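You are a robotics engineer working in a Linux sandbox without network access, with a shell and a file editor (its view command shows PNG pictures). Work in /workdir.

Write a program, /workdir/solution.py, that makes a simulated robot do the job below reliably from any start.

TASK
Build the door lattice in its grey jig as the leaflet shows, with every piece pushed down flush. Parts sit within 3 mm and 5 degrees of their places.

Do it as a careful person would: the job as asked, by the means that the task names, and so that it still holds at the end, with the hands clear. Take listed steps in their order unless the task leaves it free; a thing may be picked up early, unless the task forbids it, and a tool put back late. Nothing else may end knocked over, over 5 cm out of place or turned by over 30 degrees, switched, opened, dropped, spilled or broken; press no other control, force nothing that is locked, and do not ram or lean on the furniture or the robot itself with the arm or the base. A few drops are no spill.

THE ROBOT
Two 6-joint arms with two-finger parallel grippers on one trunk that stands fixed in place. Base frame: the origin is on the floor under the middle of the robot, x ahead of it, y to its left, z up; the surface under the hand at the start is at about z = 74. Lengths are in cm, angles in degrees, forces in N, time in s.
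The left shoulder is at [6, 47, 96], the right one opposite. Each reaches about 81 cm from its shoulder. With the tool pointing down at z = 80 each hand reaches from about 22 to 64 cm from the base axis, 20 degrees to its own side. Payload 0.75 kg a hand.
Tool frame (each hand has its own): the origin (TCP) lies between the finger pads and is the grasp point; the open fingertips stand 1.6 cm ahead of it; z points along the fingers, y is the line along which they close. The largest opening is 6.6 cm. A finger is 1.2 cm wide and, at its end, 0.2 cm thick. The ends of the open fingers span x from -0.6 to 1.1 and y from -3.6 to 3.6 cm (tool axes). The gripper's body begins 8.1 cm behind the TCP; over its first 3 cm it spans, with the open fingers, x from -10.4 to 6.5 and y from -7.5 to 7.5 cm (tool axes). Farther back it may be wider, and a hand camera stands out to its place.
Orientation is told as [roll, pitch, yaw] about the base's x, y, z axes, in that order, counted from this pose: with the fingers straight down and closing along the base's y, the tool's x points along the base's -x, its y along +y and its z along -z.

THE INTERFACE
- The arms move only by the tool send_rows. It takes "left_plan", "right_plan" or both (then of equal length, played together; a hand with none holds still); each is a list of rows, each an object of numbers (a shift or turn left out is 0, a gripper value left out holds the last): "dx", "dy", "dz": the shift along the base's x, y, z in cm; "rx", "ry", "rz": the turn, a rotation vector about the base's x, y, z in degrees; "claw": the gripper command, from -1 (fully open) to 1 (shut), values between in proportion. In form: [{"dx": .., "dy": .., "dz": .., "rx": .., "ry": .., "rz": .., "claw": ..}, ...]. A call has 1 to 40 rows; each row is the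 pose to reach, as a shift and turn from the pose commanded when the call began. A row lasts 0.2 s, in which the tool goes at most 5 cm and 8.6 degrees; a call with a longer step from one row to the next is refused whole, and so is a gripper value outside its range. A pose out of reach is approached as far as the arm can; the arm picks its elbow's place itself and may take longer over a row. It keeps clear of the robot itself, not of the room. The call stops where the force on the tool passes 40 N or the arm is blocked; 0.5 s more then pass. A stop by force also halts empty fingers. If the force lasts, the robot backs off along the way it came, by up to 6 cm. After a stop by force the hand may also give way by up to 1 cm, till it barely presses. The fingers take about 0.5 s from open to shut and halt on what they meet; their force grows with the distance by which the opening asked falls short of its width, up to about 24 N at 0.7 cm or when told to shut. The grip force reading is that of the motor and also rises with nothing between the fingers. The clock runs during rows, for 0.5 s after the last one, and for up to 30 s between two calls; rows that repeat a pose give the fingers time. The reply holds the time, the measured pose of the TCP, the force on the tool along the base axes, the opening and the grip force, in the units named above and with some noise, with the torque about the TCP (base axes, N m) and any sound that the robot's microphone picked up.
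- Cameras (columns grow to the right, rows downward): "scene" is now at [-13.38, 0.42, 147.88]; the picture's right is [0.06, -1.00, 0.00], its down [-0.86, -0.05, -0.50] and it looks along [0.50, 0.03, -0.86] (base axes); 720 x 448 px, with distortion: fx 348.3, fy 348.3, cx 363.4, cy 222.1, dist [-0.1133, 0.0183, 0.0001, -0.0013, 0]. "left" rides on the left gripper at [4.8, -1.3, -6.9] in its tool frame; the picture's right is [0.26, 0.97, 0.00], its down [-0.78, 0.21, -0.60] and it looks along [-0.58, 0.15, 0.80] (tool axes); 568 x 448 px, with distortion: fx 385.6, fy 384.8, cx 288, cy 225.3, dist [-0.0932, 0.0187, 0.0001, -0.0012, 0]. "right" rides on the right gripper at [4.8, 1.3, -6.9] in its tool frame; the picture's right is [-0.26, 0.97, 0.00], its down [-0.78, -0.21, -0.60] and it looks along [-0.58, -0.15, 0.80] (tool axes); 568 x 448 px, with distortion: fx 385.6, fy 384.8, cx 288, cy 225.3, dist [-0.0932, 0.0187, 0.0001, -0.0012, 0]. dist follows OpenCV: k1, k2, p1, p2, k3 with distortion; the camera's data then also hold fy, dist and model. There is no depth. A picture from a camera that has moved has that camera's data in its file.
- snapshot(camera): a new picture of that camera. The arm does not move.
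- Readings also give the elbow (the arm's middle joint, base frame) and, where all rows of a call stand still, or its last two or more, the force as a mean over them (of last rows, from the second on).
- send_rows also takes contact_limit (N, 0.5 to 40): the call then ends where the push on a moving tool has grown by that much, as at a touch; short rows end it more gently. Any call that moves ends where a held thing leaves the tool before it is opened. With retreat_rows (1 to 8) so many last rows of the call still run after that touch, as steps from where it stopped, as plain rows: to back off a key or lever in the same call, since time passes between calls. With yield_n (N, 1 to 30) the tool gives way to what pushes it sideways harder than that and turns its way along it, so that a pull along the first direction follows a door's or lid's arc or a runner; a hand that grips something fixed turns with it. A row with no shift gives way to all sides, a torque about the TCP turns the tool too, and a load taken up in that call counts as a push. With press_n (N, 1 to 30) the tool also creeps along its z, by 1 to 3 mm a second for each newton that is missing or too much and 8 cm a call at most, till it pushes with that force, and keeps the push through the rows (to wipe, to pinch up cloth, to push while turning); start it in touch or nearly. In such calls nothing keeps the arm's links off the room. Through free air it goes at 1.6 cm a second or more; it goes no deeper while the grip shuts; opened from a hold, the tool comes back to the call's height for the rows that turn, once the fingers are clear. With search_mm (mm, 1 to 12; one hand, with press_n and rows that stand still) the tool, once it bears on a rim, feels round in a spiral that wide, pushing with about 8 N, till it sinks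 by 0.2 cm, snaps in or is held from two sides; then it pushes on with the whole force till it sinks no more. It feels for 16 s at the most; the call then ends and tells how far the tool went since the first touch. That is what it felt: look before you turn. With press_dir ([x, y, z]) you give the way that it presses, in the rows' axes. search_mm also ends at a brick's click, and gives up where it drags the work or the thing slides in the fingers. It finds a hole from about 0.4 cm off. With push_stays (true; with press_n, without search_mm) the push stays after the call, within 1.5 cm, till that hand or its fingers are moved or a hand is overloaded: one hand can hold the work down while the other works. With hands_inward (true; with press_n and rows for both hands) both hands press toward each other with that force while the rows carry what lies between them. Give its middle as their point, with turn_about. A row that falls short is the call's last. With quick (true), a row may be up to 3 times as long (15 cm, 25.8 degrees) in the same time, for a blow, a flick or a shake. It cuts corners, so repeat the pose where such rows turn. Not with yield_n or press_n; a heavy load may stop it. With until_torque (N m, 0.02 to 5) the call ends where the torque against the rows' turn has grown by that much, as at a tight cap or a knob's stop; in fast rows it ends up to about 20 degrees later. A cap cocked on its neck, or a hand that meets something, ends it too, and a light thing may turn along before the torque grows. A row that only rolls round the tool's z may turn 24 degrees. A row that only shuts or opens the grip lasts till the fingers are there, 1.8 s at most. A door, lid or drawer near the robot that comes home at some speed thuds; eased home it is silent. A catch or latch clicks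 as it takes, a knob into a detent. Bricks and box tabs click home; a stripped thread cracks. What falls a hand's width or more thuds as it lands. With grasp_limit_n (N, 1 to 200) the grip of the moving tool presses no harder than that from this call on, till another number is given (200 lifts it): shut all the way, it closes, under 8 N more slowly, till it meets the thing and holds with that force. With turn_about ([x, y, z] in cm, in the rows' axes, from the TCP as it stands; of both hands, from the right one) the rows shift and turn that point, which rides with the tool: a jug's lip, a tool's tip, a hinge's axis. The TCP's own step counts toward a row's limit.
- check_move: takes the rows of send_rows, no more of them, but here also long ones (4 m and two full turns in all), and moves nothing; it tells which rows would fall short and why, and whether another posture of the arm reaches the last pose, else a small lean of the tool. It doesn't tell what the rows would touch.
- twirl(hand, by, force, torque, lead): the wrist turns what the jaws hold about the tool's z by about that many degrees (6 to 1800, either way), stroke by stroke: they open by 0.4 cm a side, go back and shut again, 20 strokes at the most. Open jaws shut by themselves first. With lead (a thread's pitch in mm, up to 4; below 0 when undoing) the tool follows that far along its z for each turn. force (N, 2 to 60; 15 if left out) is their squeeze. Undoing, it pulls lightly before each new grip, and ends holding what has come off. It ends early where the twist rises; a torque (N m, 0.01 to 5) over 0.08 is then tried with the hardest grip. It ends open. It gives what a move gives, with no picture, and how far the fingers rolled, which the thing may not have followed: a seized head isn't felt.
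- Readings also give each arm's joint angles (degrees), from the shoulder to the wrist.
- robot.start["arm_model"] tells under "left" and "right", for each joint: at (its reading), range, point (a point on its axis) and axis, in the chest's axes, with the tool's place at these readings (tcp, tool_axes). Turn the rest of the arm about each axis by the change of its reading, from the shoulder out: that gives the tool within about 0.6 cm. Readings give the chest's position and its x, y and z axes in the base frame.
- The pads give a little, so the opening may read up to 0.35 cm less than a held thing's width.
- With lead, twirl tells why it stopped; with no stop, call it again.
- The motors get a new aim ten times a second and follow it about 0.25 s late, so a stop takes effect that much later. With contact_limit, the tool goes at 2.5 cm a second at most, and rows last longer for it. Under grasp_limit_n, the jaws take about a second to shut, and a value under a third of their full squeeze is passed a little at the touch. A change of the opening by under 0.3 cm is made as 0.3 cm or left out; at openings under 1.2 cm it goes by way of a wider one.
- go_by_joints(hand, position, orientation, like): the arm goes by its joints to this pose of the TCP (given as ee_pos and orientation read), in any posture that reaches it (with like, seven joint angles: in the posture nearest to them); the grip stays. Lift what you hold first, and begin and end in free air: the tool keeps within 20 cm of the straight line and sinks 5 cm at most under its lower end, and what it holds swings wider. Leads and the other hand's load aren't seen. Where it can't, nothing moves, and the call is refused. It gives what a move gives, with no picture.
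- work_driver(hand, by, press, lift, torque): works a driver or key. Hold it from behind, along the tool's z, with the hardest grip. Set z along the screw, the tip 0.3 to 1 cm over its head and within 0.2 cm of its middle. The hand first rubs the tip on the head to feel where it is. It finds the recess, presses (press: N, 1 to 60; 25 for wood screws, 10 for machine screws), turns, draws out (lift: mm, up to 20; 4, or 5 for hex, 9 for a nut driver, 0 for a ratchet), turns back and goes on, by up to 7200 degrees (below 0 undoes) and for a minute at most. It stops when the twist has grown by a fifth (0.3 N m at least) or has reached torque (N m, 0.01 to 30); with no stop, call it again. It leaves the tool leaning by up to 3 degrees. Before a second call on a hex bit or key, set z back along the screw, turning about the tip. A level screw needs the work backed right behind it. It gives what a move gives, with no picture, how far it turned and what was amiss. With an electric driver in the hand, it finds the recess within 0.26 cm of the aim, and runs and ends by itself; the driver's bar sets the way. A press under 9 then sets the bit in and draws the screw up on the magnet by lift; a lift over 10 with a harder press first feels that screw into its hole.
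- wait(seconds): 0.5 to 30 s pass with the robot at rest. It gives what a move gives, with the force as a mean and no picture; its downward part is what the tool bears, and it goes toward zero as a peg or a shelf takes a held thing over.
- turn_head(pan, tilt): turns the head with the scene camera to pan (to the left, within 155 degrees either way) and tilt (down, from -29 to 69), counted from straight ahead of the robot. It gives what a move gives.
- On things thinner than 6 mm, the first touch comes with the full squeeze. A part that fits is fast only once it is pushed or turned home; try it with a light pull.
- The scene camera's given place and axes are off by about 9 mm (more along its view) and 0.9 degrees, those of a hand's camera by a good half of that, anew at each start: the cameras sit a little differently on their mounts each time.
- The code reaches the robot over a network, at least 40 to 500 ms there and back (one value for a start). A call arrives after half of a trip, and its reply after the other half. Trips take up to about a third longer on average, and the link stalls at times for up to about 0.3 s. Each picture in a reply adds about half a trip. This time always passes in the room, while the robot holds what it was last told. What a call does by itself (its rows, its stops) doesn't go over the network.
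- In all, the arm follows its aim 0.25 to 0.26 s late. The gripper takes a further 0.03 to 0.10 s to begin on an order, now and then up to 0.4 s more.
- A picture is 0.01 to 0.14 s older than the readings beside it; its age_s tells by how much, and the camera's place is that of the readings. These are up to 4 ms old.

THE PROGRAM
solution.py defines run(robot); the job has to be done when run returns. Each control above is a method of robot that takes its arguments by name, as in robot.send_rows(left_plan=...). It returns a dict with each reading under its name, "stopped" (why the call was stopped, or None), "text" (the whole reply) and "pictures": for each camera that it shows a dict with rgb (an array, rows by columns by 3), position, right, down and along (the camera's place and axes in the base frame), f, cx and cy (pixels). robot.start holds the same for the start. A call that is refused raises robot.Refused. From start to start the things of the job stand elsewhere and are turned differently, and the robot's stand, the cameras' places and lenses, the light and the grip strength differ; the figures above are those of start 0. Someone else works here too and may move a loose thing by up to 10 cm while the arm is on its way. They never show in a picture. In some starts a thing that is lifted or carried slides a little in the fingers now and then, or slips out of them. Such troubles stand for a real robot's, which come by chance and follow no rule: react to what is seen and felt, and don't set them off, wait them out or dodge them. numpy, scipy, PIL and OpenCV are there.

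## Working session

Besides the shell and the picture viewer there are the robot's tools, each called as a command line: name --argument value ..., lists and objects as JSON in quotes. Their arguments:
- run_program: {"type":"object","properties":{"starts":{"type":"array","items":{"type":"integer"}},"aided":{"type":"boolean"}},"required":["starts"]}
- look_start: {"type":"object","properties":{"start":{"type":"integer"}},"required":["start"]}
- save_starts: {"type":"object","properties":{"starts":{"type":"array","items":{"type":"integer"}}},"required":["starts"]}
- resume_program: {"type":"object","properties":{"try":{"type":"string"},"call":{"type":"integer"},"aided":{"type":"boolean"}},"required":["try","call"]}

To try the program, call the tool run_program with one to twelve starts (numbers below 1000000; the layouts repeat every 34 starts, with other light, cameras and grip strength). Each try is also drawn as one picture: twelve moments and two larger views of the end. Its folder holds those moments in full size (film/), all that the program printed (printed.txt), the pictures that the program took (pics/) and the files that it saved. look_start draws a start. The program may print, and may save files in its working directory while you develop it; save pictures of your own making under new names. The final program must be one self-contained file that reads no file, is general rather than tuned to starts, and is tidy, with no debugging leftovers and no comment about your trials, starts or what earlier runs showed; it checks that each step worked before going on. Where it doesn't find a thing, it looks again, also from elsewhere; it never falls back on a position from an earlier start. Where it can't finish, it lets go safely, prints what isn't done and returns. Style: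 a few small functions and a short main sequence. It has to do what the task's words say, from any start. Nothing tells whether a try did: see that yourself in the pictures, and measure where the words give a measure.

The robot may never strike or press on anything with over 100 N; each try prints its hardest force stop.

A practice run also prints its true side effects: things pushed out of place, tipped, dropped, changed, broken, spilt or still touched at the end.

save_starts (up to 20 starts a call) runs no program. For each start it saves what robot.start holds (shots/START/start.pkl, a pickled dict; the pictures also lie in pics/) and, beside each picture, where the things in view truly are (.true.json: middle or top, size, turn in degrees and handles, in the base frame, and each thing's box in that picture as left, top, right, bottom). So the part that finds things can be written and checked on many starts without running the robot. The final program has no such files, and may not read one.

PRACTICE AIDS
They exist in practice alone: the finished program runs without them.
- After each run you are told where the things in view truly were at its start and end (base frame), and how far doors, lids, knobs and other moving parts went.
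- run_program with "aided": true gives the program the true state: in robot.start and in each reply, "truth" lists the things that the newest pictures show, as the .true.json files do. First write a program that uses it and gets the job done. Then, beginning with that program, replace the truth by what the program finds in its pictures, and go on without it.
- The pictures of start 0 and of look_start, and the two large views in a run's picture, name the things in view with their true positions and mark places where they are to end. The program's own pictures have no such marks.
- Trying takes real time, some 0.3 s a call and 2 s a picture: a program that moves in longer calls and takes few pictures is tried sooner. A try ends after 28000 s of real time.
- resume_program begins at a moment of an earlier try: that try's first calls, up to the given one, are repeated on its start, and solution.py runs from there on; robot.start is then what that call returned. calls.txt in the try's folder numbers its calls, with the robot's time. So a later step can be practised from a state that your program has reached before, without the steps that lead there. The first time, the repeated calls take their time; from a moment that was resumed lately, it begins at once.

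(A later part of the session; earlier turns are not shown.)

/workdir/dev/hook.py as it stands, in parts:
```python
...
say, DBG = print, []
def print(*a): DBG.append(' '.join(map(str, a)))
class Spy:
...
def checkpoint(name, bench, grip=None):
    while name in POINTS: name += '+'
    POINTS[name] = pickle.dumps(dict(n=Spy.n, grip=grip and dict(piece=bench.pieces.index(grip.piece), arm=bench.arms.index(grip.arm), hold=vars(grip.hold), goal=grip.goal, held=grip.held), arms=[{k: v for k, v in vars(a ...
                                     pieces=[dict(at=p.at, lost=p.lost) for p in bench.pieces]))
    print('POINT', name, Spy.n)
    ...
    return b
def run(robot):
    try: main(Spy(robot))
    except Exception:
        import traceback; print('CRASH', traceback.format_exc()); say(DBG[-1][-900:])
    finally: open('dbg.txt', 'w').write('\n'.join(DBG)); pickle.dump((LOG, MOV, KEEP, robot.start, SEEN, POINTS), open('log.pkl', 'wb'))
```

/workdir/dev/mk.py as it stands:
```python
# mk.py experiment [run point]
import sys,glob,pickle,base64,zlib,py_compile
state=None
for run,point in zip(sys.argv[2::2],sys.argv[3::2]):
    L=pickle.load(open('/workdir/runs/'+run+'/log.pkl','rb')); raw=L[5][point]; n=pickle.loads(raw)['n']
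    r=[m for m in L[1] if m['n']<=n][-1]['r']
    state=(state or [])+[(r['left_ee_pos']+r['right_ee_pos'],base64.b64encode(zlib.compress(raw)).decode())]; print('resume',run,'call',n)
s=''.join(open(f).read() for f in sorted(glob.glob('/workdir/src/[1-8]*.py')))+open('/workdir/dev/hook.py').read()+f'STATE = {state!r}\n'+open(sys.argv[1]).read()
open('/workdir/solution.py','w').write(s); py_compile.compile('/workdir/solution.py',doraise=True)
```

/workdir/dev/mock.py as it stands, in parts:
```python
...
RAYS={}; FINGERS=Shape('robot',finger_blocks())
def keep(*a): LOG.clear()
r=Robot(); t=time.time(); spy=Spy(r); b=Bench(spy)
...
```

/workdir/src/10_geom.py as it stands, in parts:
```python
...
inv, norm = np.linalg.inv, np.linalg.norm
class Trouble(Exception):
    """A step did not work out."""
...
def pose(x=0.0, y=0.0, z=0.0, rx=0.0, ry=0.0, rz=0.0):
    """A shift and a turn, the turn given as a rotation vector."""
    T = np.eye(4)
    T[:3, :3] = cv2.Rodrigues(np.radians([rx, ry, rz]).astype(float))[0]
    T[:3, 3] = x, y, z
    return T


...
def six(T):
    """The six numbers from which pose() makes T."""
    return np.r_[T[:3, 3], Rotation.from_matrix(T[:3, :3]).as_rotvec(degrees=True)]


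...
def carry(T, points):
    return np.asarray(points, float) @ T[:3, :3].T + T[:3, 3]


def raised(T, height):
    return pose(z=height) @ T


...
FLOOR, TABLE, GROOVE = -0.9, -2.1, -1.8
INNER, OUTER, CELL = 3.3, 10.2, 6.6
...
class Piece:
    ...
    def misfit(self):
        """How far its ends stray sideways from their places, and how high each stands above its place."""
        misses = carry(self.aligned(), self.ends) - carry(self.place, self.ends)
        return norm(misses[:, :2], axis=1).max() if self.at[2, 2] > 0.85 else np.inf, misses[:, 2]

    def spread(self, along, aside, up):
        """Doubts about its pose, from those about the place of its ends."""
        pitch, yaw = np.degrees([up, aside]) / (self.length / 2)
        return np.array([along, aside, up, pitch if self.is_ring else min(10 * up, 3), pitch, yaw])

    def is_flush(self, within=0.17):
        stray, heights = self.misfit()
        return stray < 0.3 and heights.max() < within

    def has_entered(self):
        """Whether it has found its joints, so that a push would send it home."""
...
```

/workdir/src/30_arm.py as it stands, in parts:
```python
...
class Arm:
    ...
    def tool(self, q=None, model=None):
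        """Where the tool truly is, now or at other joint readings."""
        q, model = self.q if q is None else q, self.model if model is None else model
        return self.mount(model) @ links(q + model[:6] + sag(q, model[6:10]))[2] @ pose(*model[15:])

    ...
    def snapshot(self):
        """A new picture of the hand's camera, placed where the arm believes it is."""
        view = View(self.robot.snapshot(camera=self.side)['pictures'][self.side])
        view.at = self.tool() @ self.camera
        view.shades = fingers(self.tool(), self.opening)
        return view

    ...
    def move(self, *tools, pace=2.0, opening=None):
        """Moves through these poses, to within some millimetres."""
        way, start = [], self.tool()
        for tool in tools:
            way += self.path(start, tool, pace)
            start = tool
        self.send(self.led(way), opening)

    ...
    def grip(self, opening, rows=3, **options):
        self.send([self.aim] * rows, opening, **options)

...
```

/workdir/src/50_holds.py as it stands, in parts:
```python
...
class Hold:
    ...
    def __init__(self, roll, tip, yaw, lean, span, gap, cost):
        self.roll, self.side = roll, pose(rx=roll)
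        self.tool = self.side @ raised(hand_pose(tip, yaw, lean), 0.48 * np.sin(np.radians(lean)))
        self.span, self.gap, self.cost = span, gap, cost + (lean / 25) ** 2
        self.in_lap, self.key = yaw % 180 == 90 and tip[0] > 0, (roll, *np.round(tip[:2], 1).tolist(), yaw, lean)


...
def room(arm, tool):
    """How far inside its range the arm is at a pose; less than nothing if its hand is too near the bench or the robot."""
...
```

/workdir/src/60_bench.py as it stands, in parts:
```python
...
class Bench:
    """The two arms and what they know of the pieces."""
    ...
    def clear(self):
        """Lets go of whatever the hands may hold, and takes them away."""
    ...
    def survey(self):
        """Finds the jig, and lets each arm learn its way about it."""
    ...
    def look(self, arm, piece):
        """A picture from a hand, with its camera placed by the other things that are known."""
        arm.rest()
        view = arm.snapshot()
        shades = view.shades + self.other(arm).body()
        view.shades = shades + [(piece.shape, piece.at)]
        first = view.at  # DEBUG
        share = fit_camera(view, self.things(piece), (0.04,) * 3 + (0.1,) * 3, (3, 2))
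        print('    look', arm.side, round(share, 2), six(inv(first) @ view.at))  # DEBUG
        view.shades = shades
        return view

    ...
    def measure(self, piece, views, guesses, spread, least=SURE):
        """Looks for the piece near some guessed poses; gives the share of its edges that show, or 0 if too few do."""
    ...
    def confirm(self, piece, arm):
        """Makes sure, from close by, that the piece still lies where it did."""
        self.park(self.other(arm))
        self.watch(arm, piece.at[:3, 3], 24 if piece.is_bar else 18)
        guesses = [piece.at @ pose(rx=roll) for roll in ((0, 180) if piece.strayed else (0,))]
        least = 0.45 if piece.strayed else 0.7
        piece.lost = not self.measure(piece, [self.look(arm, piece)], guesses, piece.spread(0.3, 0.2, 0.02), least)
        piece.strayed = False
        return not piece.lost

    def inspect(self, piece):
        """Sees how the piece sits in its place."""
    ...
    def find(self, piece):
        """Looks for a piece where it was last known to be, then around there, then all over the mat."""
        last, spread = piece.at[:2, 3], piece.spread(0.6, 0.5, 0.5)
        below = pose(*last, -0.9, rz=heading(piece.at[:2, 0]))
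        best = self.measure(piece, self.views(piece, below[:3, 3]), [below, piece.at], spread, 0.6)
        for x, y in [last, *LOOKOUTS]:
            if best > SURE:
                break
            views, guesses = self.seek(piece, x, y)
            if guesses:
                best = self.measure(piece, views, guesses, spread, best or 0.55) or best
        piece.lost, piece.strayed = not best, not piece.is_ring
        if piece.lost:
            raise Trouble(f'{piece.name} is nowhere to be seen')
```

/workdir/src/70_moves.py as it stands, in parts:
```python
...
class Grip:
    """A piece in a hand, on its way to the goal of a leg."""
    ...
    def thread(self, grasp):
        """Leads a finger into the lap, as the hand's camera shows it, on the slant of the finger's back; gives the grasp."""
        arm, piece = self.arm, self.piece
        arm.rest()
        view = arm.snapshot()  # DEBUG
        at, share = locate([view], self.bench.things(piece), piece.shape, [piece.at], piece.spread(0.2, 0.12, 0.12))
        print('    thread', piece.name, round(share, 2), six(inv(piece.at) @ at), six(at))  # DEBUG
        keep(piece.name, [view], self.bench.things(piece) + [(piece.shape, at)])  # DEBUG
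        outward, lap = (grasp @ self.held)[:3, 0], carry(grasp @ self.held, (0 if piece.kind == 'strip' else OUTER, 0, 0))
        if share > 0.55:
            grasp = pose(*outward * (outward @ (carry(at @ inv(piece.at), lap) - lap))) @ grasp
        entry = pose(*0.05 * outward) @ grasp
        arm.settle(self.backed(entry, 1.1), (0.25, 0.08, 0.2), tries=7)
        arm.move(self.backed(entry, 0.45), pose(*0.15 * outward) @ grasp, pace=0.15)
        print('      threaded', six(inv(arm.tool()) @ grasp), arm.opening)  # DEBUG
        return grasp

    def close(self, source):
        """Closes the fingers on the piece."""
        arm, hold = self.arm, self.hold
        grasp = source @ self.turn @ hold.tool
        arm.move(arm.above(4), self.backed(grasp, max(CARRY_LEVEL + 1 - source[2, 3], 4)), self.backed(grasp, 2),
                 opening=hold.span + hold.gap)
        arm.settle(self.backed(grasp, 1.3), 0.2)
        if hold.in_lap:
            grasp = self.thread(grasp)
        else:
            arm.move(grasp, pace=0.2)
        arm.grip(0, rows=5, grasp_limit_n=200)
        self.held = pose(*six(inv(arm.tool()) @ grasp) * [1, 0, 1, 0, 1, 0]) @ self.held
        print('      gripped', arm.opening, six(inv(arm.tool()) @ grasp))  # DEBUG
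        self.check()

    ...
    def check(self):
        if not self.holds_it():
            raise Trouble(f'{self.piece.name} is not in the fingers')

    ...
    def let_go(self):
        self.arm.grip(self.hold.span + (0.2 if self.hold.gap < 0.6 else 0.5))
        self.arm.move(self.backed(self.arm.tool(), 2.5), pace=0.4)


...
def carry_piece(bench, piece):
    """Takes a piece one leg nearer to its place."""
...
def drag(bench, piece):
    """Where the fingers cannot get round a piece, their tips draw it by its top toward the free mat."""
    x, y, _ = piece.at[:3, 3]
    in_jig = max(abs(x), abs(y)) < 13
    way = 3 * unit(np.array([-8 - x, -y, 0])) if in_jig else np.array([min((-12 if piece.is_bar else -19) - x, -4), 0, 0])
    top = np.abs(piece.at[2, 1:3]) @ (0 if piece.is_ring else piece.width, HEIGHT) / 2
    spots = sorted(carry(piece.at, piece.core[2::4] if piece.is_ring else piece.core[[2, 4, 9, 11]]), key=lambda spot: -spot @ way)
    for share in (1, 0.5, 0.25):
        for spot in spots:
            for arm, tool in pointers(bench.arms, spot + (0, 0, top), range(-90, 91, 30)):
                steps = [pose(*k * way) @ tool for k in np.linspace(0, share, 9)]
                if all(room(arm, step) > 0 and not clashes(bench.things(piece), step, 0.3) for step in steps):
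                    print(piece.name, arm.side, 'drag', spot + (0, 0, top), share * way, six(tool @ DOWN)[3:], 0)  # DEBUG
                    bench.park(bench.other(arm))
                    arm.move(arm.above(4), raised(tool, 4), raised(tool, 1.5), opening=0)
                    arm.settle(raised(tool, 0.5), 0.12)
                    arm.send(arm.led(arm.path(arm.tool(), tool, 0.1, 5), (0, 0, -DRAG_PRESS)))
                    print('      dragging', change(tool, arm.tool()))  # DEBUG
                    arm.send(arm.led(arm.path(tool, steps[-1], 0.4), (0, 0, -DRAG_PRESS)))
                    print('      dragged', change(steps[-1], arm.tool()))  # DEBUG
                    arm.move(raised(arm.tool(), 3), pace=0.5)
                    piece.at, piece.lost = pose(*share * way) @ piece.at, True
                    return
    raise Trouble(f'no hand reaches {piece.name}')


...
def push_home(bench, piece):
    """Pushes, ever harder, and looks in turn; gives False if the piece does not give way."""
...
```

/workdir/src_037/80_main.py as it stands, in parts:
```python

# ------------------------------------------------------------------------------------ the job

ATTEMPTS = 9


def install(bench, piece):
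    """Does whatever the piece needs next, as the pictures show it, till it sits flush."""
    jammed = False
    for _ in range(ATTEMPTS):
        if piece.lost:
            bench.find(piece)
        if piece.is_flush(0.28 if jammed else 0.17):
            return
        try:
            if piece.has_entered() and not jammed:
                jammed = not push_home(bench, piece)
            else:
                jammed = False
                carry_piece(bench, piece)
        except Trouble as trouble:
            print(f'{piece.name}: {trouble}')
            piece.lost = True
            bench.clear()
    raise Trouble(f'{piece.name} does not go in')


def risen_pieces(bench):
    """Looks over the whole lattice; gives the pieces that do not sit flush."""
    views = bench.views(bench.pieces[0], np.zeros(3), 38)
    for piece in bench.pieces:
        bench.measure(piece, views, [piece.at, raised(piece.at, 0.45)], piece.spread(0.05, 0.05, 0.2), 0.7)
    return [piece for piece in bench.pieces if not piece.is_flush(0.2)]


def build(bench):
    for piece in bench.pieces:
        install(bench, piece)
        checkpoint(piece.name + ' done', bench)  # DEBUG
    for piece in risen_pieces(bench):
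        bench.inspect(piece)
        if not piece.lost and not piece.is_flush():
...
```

```bash
cd /workdir && python3 - <<'E'
def sub(f,a,b,n=1):
    s=open(f).read(); assert s.count(a)>=1,(f,a); assert n!=1 or s.count(a)==1,(f,a,s.count(a)); open(f,'w').write(s.replace(a,b))
G,A,H,B,M,N='src/10_geom.py','src/30_arm.py','src/50_holds.py','src/60_bench.py','src/70_moves.py','src/80_main.py'
sub(H,'''        self.span, self.gap, self.cost = span, gap, cost + (lean / 25) ** 2
''','''        self.span, self.gap, self.is_tight, self.cost = span, gap, gap < 0.6, cost + (lean / 25) ** 2
''')
sub(M,"(0.2 if self.hold.gap < 0.6 else 0.5)","(0.2 if self.hold.is_tight else 0.5)")
sub(M,'''        if hold.in_lap:
            grasp = self.thread''','''        if hold.is_tight:
            grasp = self.thread''')
sub(M,'''        outward, lap = (grasp @ self.held)[:3, 0], carry(grasp @ self.held, (0 if piece.kind == 'strip' else OUTER, 0, 0))
        if share > 0.55:
            grasp = pose(*outward * (outward @ (carry(at @ inv(piece.at), lap) - lap))) @ grasp
''','''        outward = (grasp @ self.held)[:3, 0]
        if share > 0.55:
            grasp = pose(*outward * (outward @ (at - piece.at)[:3, 3])) @ grasp
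''')
sub(M,"np.array([min((-12 if piece.is_bar else -19) - x, -4), 0, 0])","np.array([-20 - x, 0, 0])")
sub(B,"for roll in ((0, 180) if piece.strayed else (0,))]","for roll in ((0, 180) if piece.strayed and not piece.is_ring else (0,))]")
sub(B,"piece.lost, piece.strayed = not best, not piece.is_ring","piece.lost, piece.strayed = not best, True")
open(N,'w').write('''

# ------------------------------------------------------------------------------------ the job

ATTEMPTS = 12


def push_risen(bench, pieces):
    """Looks over pieces that were put in, and pushes those down again that no longer sit flush."""
    views = bench.views(bench.pieces[0], np.zeros(3), 38)
    for piece in pieces:
        bench.measure(piece, views, [piece.at, raised(piece.at, 0.45)], piece.spread(0.05, 0.05, 0.2), 0.7)
    for piece in pieces:
        if not piece.is_flush(0.2):
            print('RISEN', piece.name, piece.misfit())  # DEBUG
            bench.inspect(piece)
            if not piece.lost and not piece.is_flush():
                push_home(bench, piece)
            piece.lost = False


def install(bench, piece):
    """Does whatever the piece needs next, as the pictures show it, till it sits flush."""
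    jammed = False
    for attempt in range(ATTEMPTS):
        try:
            if attempt == ATTEMPTS // 2:
                push_risen(bench, bench.pieces[:bench.pieces.index(piece)])
            if piece.lost:
                bench.find(piece)
            if piece.is_flush(0.28 if jammed else 0.17):
                return
            if piece.has_entered() and not jammed:
                jammed = not push_home(bench, piece)
            else:
                jammed = False
                carry_piece(bench, piece)
        except Trouble as trouble:
            print(f'{piece.name}: {trouble}')
            piece.lost = True
            bench.clear()
    raise Trouble(f'{piece.name} does not go in')


def build(bench):
    try:
        for piece in bench.pieces:
            install(bench, piece)
            checkpoint(piece.name + ' done', bench)  # DEBUG
        push_risen(bench, bench.pieces)
    finally:
        bench.clear()


def run(robot):
    bench = Bench(robot)
    try:
        bench.survey()
        build(bench)
    except Trouble as trouble:
        print(f'Stopped: {trouble}.')
    left = [piece.name for piece in bench.pieces if piece.lost or not piece.is_flush(0.28)]
    print(f'Not flush in the jig: {", ".join(left)}.' if left else 'All pieces sit flush in the jig.')
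''')
sub(M,'''        view = arm.snapshot()  # DEBUG
''','''        view = arm.snapshot()
''')
E
cat > dev/e15.py <<'E'
# strips only: drop each at an awkward place, and get it upright onto the free mat again
def main(robot):
    rng = np.random.default_rng(int(abs(robot.start['left_ee_pos'][0]) * 1000))
    b = Bench(robot); b.survey(); checkpoint('cal', b)
    plain = Grip.bring; todo = {}; out = []
    def bring(self):
        if self.piece.name in todo:
            x, y, yaw = todo.pop(self.piece.name); a = self.arm
            goal = max([pose(x, y, 3, rz=yaw + k) @ inv(self.held) for k in (0, 180)], key=lambda t: room(a, t))
            a.move(goal); print('DROP', self.piece.name, six(a.tool() @ self.held)); a.grip(self.hold.span + .6); a.grip(0); self.check()
        return plain(self)
    Grip.bring = bring
    Grip.is_last = lambda self: False
    plain_holds = holds
    for k, i in enumerate([9, 8, 11, 10, 12, 15]):
        piece = b.pieces[i]; piece.place = pose(-27 + 7 * (k % 2), 17 + 7 * (k // 2), TABLE + .8)
        piece.place = pose(-22 - 4 * (k % 2), -32 - 9 * (k // 2), TABLE + .8, rz=90)
        piece.place = pose(-5 - 3 * (k % 2), 8 - 9 * (k // 2) , FLOOR + .8, rz=90)
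        mode = rng.integers(4)
        todo[piece.name] = [(rng.uniform(-8, 2), rng.uniform(-15.3, -13.3), rng.normal() * 8), (rng.uniform(-8, 2), rng.uniform(-15.3, -13.3), rng.normal() * 8),
                            (rng.uniform(-8, 2), rng.uniform(-22, -14), rng.normal() * 25), (rng.uniform(-15, -13.3), rng.uniform(-8, 4), 90 + rng.normal() * 8)][mode]
        globals()['holds'] = lambda p, roll: (h for h in plain_holds(p, roll) if h.is_tight == (p.laps_up and p.name in todo))
        for attempt in range(9):
            try:
                if piece.lost: b.find(piece)
                if piece.misfit()[0] < 1 and piece.name not in todo: break
                carry_piece(b, piece)
            except Trouble as t:
                print(f'{piece.name}: {t}'); piece.lost = True; b.clear()
        else: print('GAVE UP'); attempt = 99
        out.append(attempt); checkpoint(piece.name + ' done', b)
    b.clear()
    say('attempts', out, 'calls', Spy.n, 'stops', sum('STOP' in l or 'SAYS' in l for l in DBG))
E
sed -i '/piece.place = pose(-22 - 4/d; s/piece = b.pieces\[i\]; piece.place = .*/piece = b.pieces[i]/' dev/e15.py
cat > dev/e12.py <<'E'
def main(robot):
    job(robot)
    say(DBG[-1], 'calls', Spy.n, 'stops', sum('STOP' in l or 'SAYS' in l for l in DBG), [l for l in DBG if l.startswith(('RISEN', 'Stopped')) or ': ' in l[:10]])
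E
sed -i 's/^def run(robot):/job = run\ndef run(robot):/' dev/hook.py
python3 dev/mk.py dev/e12.py && sed -i 's/^def keep(\*a): LOG.clear()/def keep(*a): LOG.clear()\ndef checkpoint(*a): pass/' dev/mock.py && timeout 550 python3 dev/mock.py "{'skip':9,3:(-3,-14.1,3,90)}" 2>&1 | head -70
```

```text
strip 2 right (0, 2.2, -0.4, -90, 30) [ 6.6 -6.6 -0.1] 12.9
    measure strip 2 1.0 [ 0.   -0.    0.   -0.03 -0.01 -0.04] [ -7.7  -21.2   -1.    -0.03  -0.01  -0.04]
    thread strip 2 1.0 [-0.   -0.    0.   -0.08  0.01  0.03] [ -7.7  -21.2   -1.    -0.11  -0.    -0.01]
    sight strip 2 1.0 [-0.    0.11 -0.   -0.07  0.05 -0.04] [  6.52  -6.52   3.     0.06   0.05 135.06]
    sight strip 2 1.0 [ 0.    0.   -0.   -0.01 -0.01 -0.01] [  6.6   -6.6    0.95  -0.01  -0.01 135.01]
    measure strip 2 1.0 [-0.    0.    1.1   0.29  0.03  0.05] [  6.6   -6.6    1.     0.29  -0.08 -44.95]
   push strip 2 right [-0.8  0.   0.8] [  7.85 -29.31  29.31] 26
    measure strip 2 1.0 [-0.    0.   -0.    0.14  0.01 -0.01] [  6.6   -6.6   -0.1    0.14  -0.05 -45.01]
strip 3 right (0, 1.0, 0.0, 180, 0) [-20.    0.   -1.3] 5.4
    measure strip 3 1.0 [ 0.   -0.   -0.   -0.01  0.03  0.04] [ -7.7  -24.79  -1.    -0.01   0.03   0.04]
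    sight strip 3 1.0 [ 0.    0.    0.    0.   -0.02  0.01] [-20.01  -0.     3.     0.01   0.02 -90.02]
strip 3 left (0, 1.0, 0.0, 180, 10) [-6.6  6.6 -0.1] 1.3
    measure strip 3 1.0 [ 0.01 -0.   -0.    0.    0.02 -0.02] [-20.    -0.01  -1.3    0.01   0.01 -90.02]
MOCK (-3, -14.1, 3, 90) strip 3
   STOP 77 left the tool
strip 3: the left arm was stopped
    measure strip 3 0.31 [ 0.09 -1.39  4.62 -4.36 -1.42  1.57] [-18.62   0.1    3.72  -2.32  -4.56  91.5 ]
    seek strip 3 -20.0 0.0 0.44 [ -4.3  -14.13  -1.42  -2.88   3.12   9.94]
    seek strip 3 -4.3 -14.1 0.49 [ -3.11 -14.05  -1.53  -0.06   5.31   7.05]
    measure strip 3 1.0 [ 0.12 -0.07 -0.3  89.91 -7.33  0.99] [ -3.01 -14.11  -1.84  90.07   2.38   2.35]
strip 3 right drag [ -5.8  -14.25  -1.59] [-16.99   0.     0.  ] [0. 0. 0.] 0
    measure strip 3 0.0 [-0.04  0.01 -0.02  0.01  0.19  0.05] [-20.04 -14.1   -0.92   0.01   0.19   3.06]
    seek strip 3 -20.0 -14.1 0.58 [ -2.35 -13.19  -2.49  -1.61   4.18  11.85]
    seek strip 3 -2.3 -13.2 0.49 [ -3.14 -14.04  -1.54  -1.56   4.74   6.06]
    measure strip 3 1.0 [ 0.09 -0.1  -0.26 90.71 -5.94  1.25] [ -3.06 -14.14  -1.8   89.32   2.57   2.29]
strip 3 right drag [ -5.85 -14.29  -1.53] [-16.94   0.     0.  ] [0. 0. 0.] 0
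    measure strip 3 0.0 [-0.01 -0.01 -0.    0.07  0.27 -0.2 ] [-20.01 -14.15  -0.9    0.06   0.27   2.89]
    seek strip 3 -20.0 -14.1 0.59 [ -2.76 -13.47  -2.17  -1.31   4.98  12.61]
    seek strip 3 -2.8 -13.5 0.49 [ -2.98 -13.92  -1.72  -0.23   4.91   7.12]
    measure strip 3 1.0 [ 0.   -0.16 -0.15 90.3  -7.13  0.63] [ -2.98 -14.08  -1.87  90.28   2.32   2.35]
strip 3 right drag [ -5.76 -14.23  -1.62] [-17.02   0.     0.  ] [0. 0. 0.] 0
    measure strip 3 0.0 [-0.04  0.01 -0.02  0.01  0.19  0.05] [-20.04 -14.08  -0.92   0.01   0.19   3.02]
    seek strip 3 -20.0 -14.1 0.59 [ -3.07 -13.53  -1.96  -2.38   6.94  12.49]
    seek strip 3 -3.1 -13.5 0.49 [ -3.48 -14.27  -1.27  -0.62   5.26   7.33]
    measure strip 3 1.0 [ 0.46  0.08 -0.48 90.05 -7.26  0.64] [ -3.08 -14.15  -1.78  89.64   2.63   2.27]
strip 3 right drag [ -5.87 -14.3   -1.52] [-16.92   0.     0.  ] [0. 0. 0.] 0
    measure bar 1 1.0 [-0.01 -0.01 -0.    0.18  0.01  0.01] [10.21 -0.01 -0.1   0.13  0.15 90.01]
    measure bar 2 1.0 [ 0.   -0.   -0.   -0.03  0.    0.  ] [ 3.3   0.   -0.1  -0.02 -0.02 90.  ]
    measure bar 3 1.0 [-0.01  0.    0.    0.02 -0.02  0.02] [-3.3  -0.01 -0.1   0.03 -0.   90.02]
    measure bar 4 1.0 [ 0.   -0.   -0.01 -0.08  0.04 -0.03] [-10.2    0.    -0.11  -0.09  -0.03  89.97]
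    measure bar 5 1.0 [-0.  -0.  -0.  -0.1 -0.  -0. ] [-0.  10.2 -0.1 -0.1 -0.  -0. ]
    measure bar 6 1.0 [ 0.01  0.    0.   -0.   -0.   -0.  ] [ 0.01  3.3  -0.1  -0.   -0.   -0.  ]
    measure bar 7 1.0 [ 0.    0.   -0.    0.08  0.    0.  ] [ 0.   -3.3  -0.1   0.08  0.    0.  ]
    measure bar 8 1.0 [ 0.    0.   -0.   -0.02  0.01  0.  ] [  0.   -10.2   -0.1   -0.02   0.01   0.  ]
    measure strip 1 1.0 [ 0.   -0.    0.   -0.04 -0.05  0.03] [ 6.6   6.6  -0.1  -0.01 -0.07 45.03]
    measure strip 2 1.0 [-0.   -0.    0.    0.11 -0.04 -0.06] [  6.6   -6.6   -0.1    0.09  -0.08 -45.06]
    measure strip 3 0.0 [-0.02  0.02  0.   -0.11  0.8   0.14] [-20.02 -14.13  -0.9   -0.13   0.79   3.27]
    seek strip 3 -20.0 -14.1 0.59 [ -2.71 -13.32  -2.5   -4.23  10.79  13.7 ]
    seek strip 3 -2.7 -13.3 0.49 [ -3.4  -14.17  -1.37  -0.63   5.52   6.68]
    measure strip 3 1.0 [ 0.38  0.   -0.4  89.95 -6.99  1.37] [ -3.06 -14.13  -1.8   89.55   2.59   2.31]
strip 3 right drag [ -5.84 -14.29  -1.54] [-16.94   0.     0.  ] [0. 0. 0.] 0
    measure strip 3 0.0 [-0.04 -0.01 -0.02 -0.09 -0.02 -0.05] [-20.04 -14.14  -0.92  -0.09  -0.03   3.07]
    seek strip 3 -20.0 -14.1 0.59 [ -2.91 -13.46  -2.08   0.74   9.21  12.24]
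    seek strip 3 -2.9 -13.5 0.49 [ -3.35 -14.17  -1.35   0.26   5.5    6.35]
    measure strip 3 1.0 [ 0.37  0.01 -0.44 89.72 -6.74  1.64] [ -3.04 -14.12  -1.82  90.19   2.56   2.31]
strip 3 right drag [ -5.82 -14.27  -1.56] [-16.96   0.     0.  ] [0. 0. 0.] 0
    measure strip 3 0.0 [-0.02  0.03 -0.01 -0.04 -0.11  0.33] [-20.03 -14.09  -0.91  -0.04  -0.11   3.43]
    seek strip 3 -20.0 -14.1 0.59 [ -2.78 -13.37  -2.26  -2.51   8.67  12.94]
    seek strip 3 -2.8 -13.4 0.49 [ -3.35 -14.18  -1.41  -0.27   6.21   7.46]
    measure strip 3 1.0 [ 0.35  0.01 -0.37 89.88 -8.15  1.33] [ -3.04 -14.13  -1.81  89.88   2.6    2.31]
strip 3 right drag [ -5.83 -14.28  -1.55] [-16.96   0.     0.  ] [0. 0. 0.] 0
    measure strip 3 0.0 [-0.04  0.   -0.06 -0.01 -0.13  0.53] [-20.04 -14.13  -0.96  -0.01  -0.13   3.66]
    seek strip 3 -20.0 -14.1 0.59 [ -3.09 -13.53  -2.01  -3.33   6.33  11.83]
    seek strip 3 -3.1 -13.5 0.49 [ -3.21 -14.08  -1.49  -0.59   5.28   6.7 ]
    measure strip 3 0.99 [ 0.2  -0.06 -0.32 90.11 -6.86  1.19] [ -3.03 -14.12  -1.82  89.72   2.56   2.31]
strip 3 right drag [ -5.82 -14.27  -1.56] [-16.97   0.     0.  ] [0. 0. 0.] 0
    measure strip 3 0.0 [-0.02  0.03 -0.01 -0.04 -0.11  0.33] [-20.03 -14.09  -0.91  -0.04  -0.11   3.43]
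    seek strip 3 -20.0 -14.1 0.59 [ -2.98 -13.52  -2.04  -2.1    7.06  11.91]
    seek strip 3 -3.0 -13.5 0.49 [ -3.31 -14.17  -1.43  -0.55   5.62   7.95]
    measure strip 3 1.0 [ 0.32  0.01 -0.37 90.02 -8.2   0.45] [ -3.03 -14.12  -1.83  89.73   2.46   2.3 ]
```

```bash
cd /workdir && python3 dev/mk.py dev/e15.py
```

```text
(no output)
```

run_program --starts '[1,3,5,11,13,14]'

```text
start 1: the program ran to its end; ended at 4053 s after 2048 calls; force stops 0; side effects: none; picture: runs/038_start1/film.png
truly, at the start (base frame, cm): 
truly, at the end (base frame, cm): 
attempts [99, 99, 99, 3, 7, 6] calls 2048 stops 1

start 3: the program ran to its end; ended at 2256 s after 1124 calls; force stops 0; side effects: none; picture: runs/038_start3/film.png
truly, at the start (base frame, cm): 
truly, at the end (base frame, cm): 
attempts [99, 3, 3, 99, 5, 5] calls 1124 stops 0

start 5: the program ran to its end; ended at 2074 s after 1200 calls; force stops 0; side effects: none; picture: runs/038_start5/film.png
truly, at the start (base frame, cm): 
truly, at the end (base frame, cm): 
attempts [6, 99, 4, 3, 5, 99] calls 1200 stops 0

start 11: the program ran to its end; ended at 1431 s after 770 calls; force stops 0; side effects: none; picture: runs/038_start11/film.png
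truly, at the start (base frame, cm): 
truly, at the end (base frame, cm): 
attempts [4, 4, 2, 2, 99, 7] calls 770 stops 0

start 13: the program ran to its end; ended at 1691 s after 847 calls; force stops 0; side effects: none; picture: runs/038_start13/film.png
truly, at the start (base frame, cm): 
truly, at the end (base frame, cm): 
attempts [2, 2, 5, 99, 99, 6] calls 847 stops 0

start 14: the program ran to its end; ended at 3850 s after 2141 calls; force stops 0; side effects: none; picture: runs/038_start14/film.png
truly, at the start (base frame, cm): 
truly, at the end (base frame, cm): 
attempts [5, 2, 3, 99, 99, 3] calls 2141 stops 0
```

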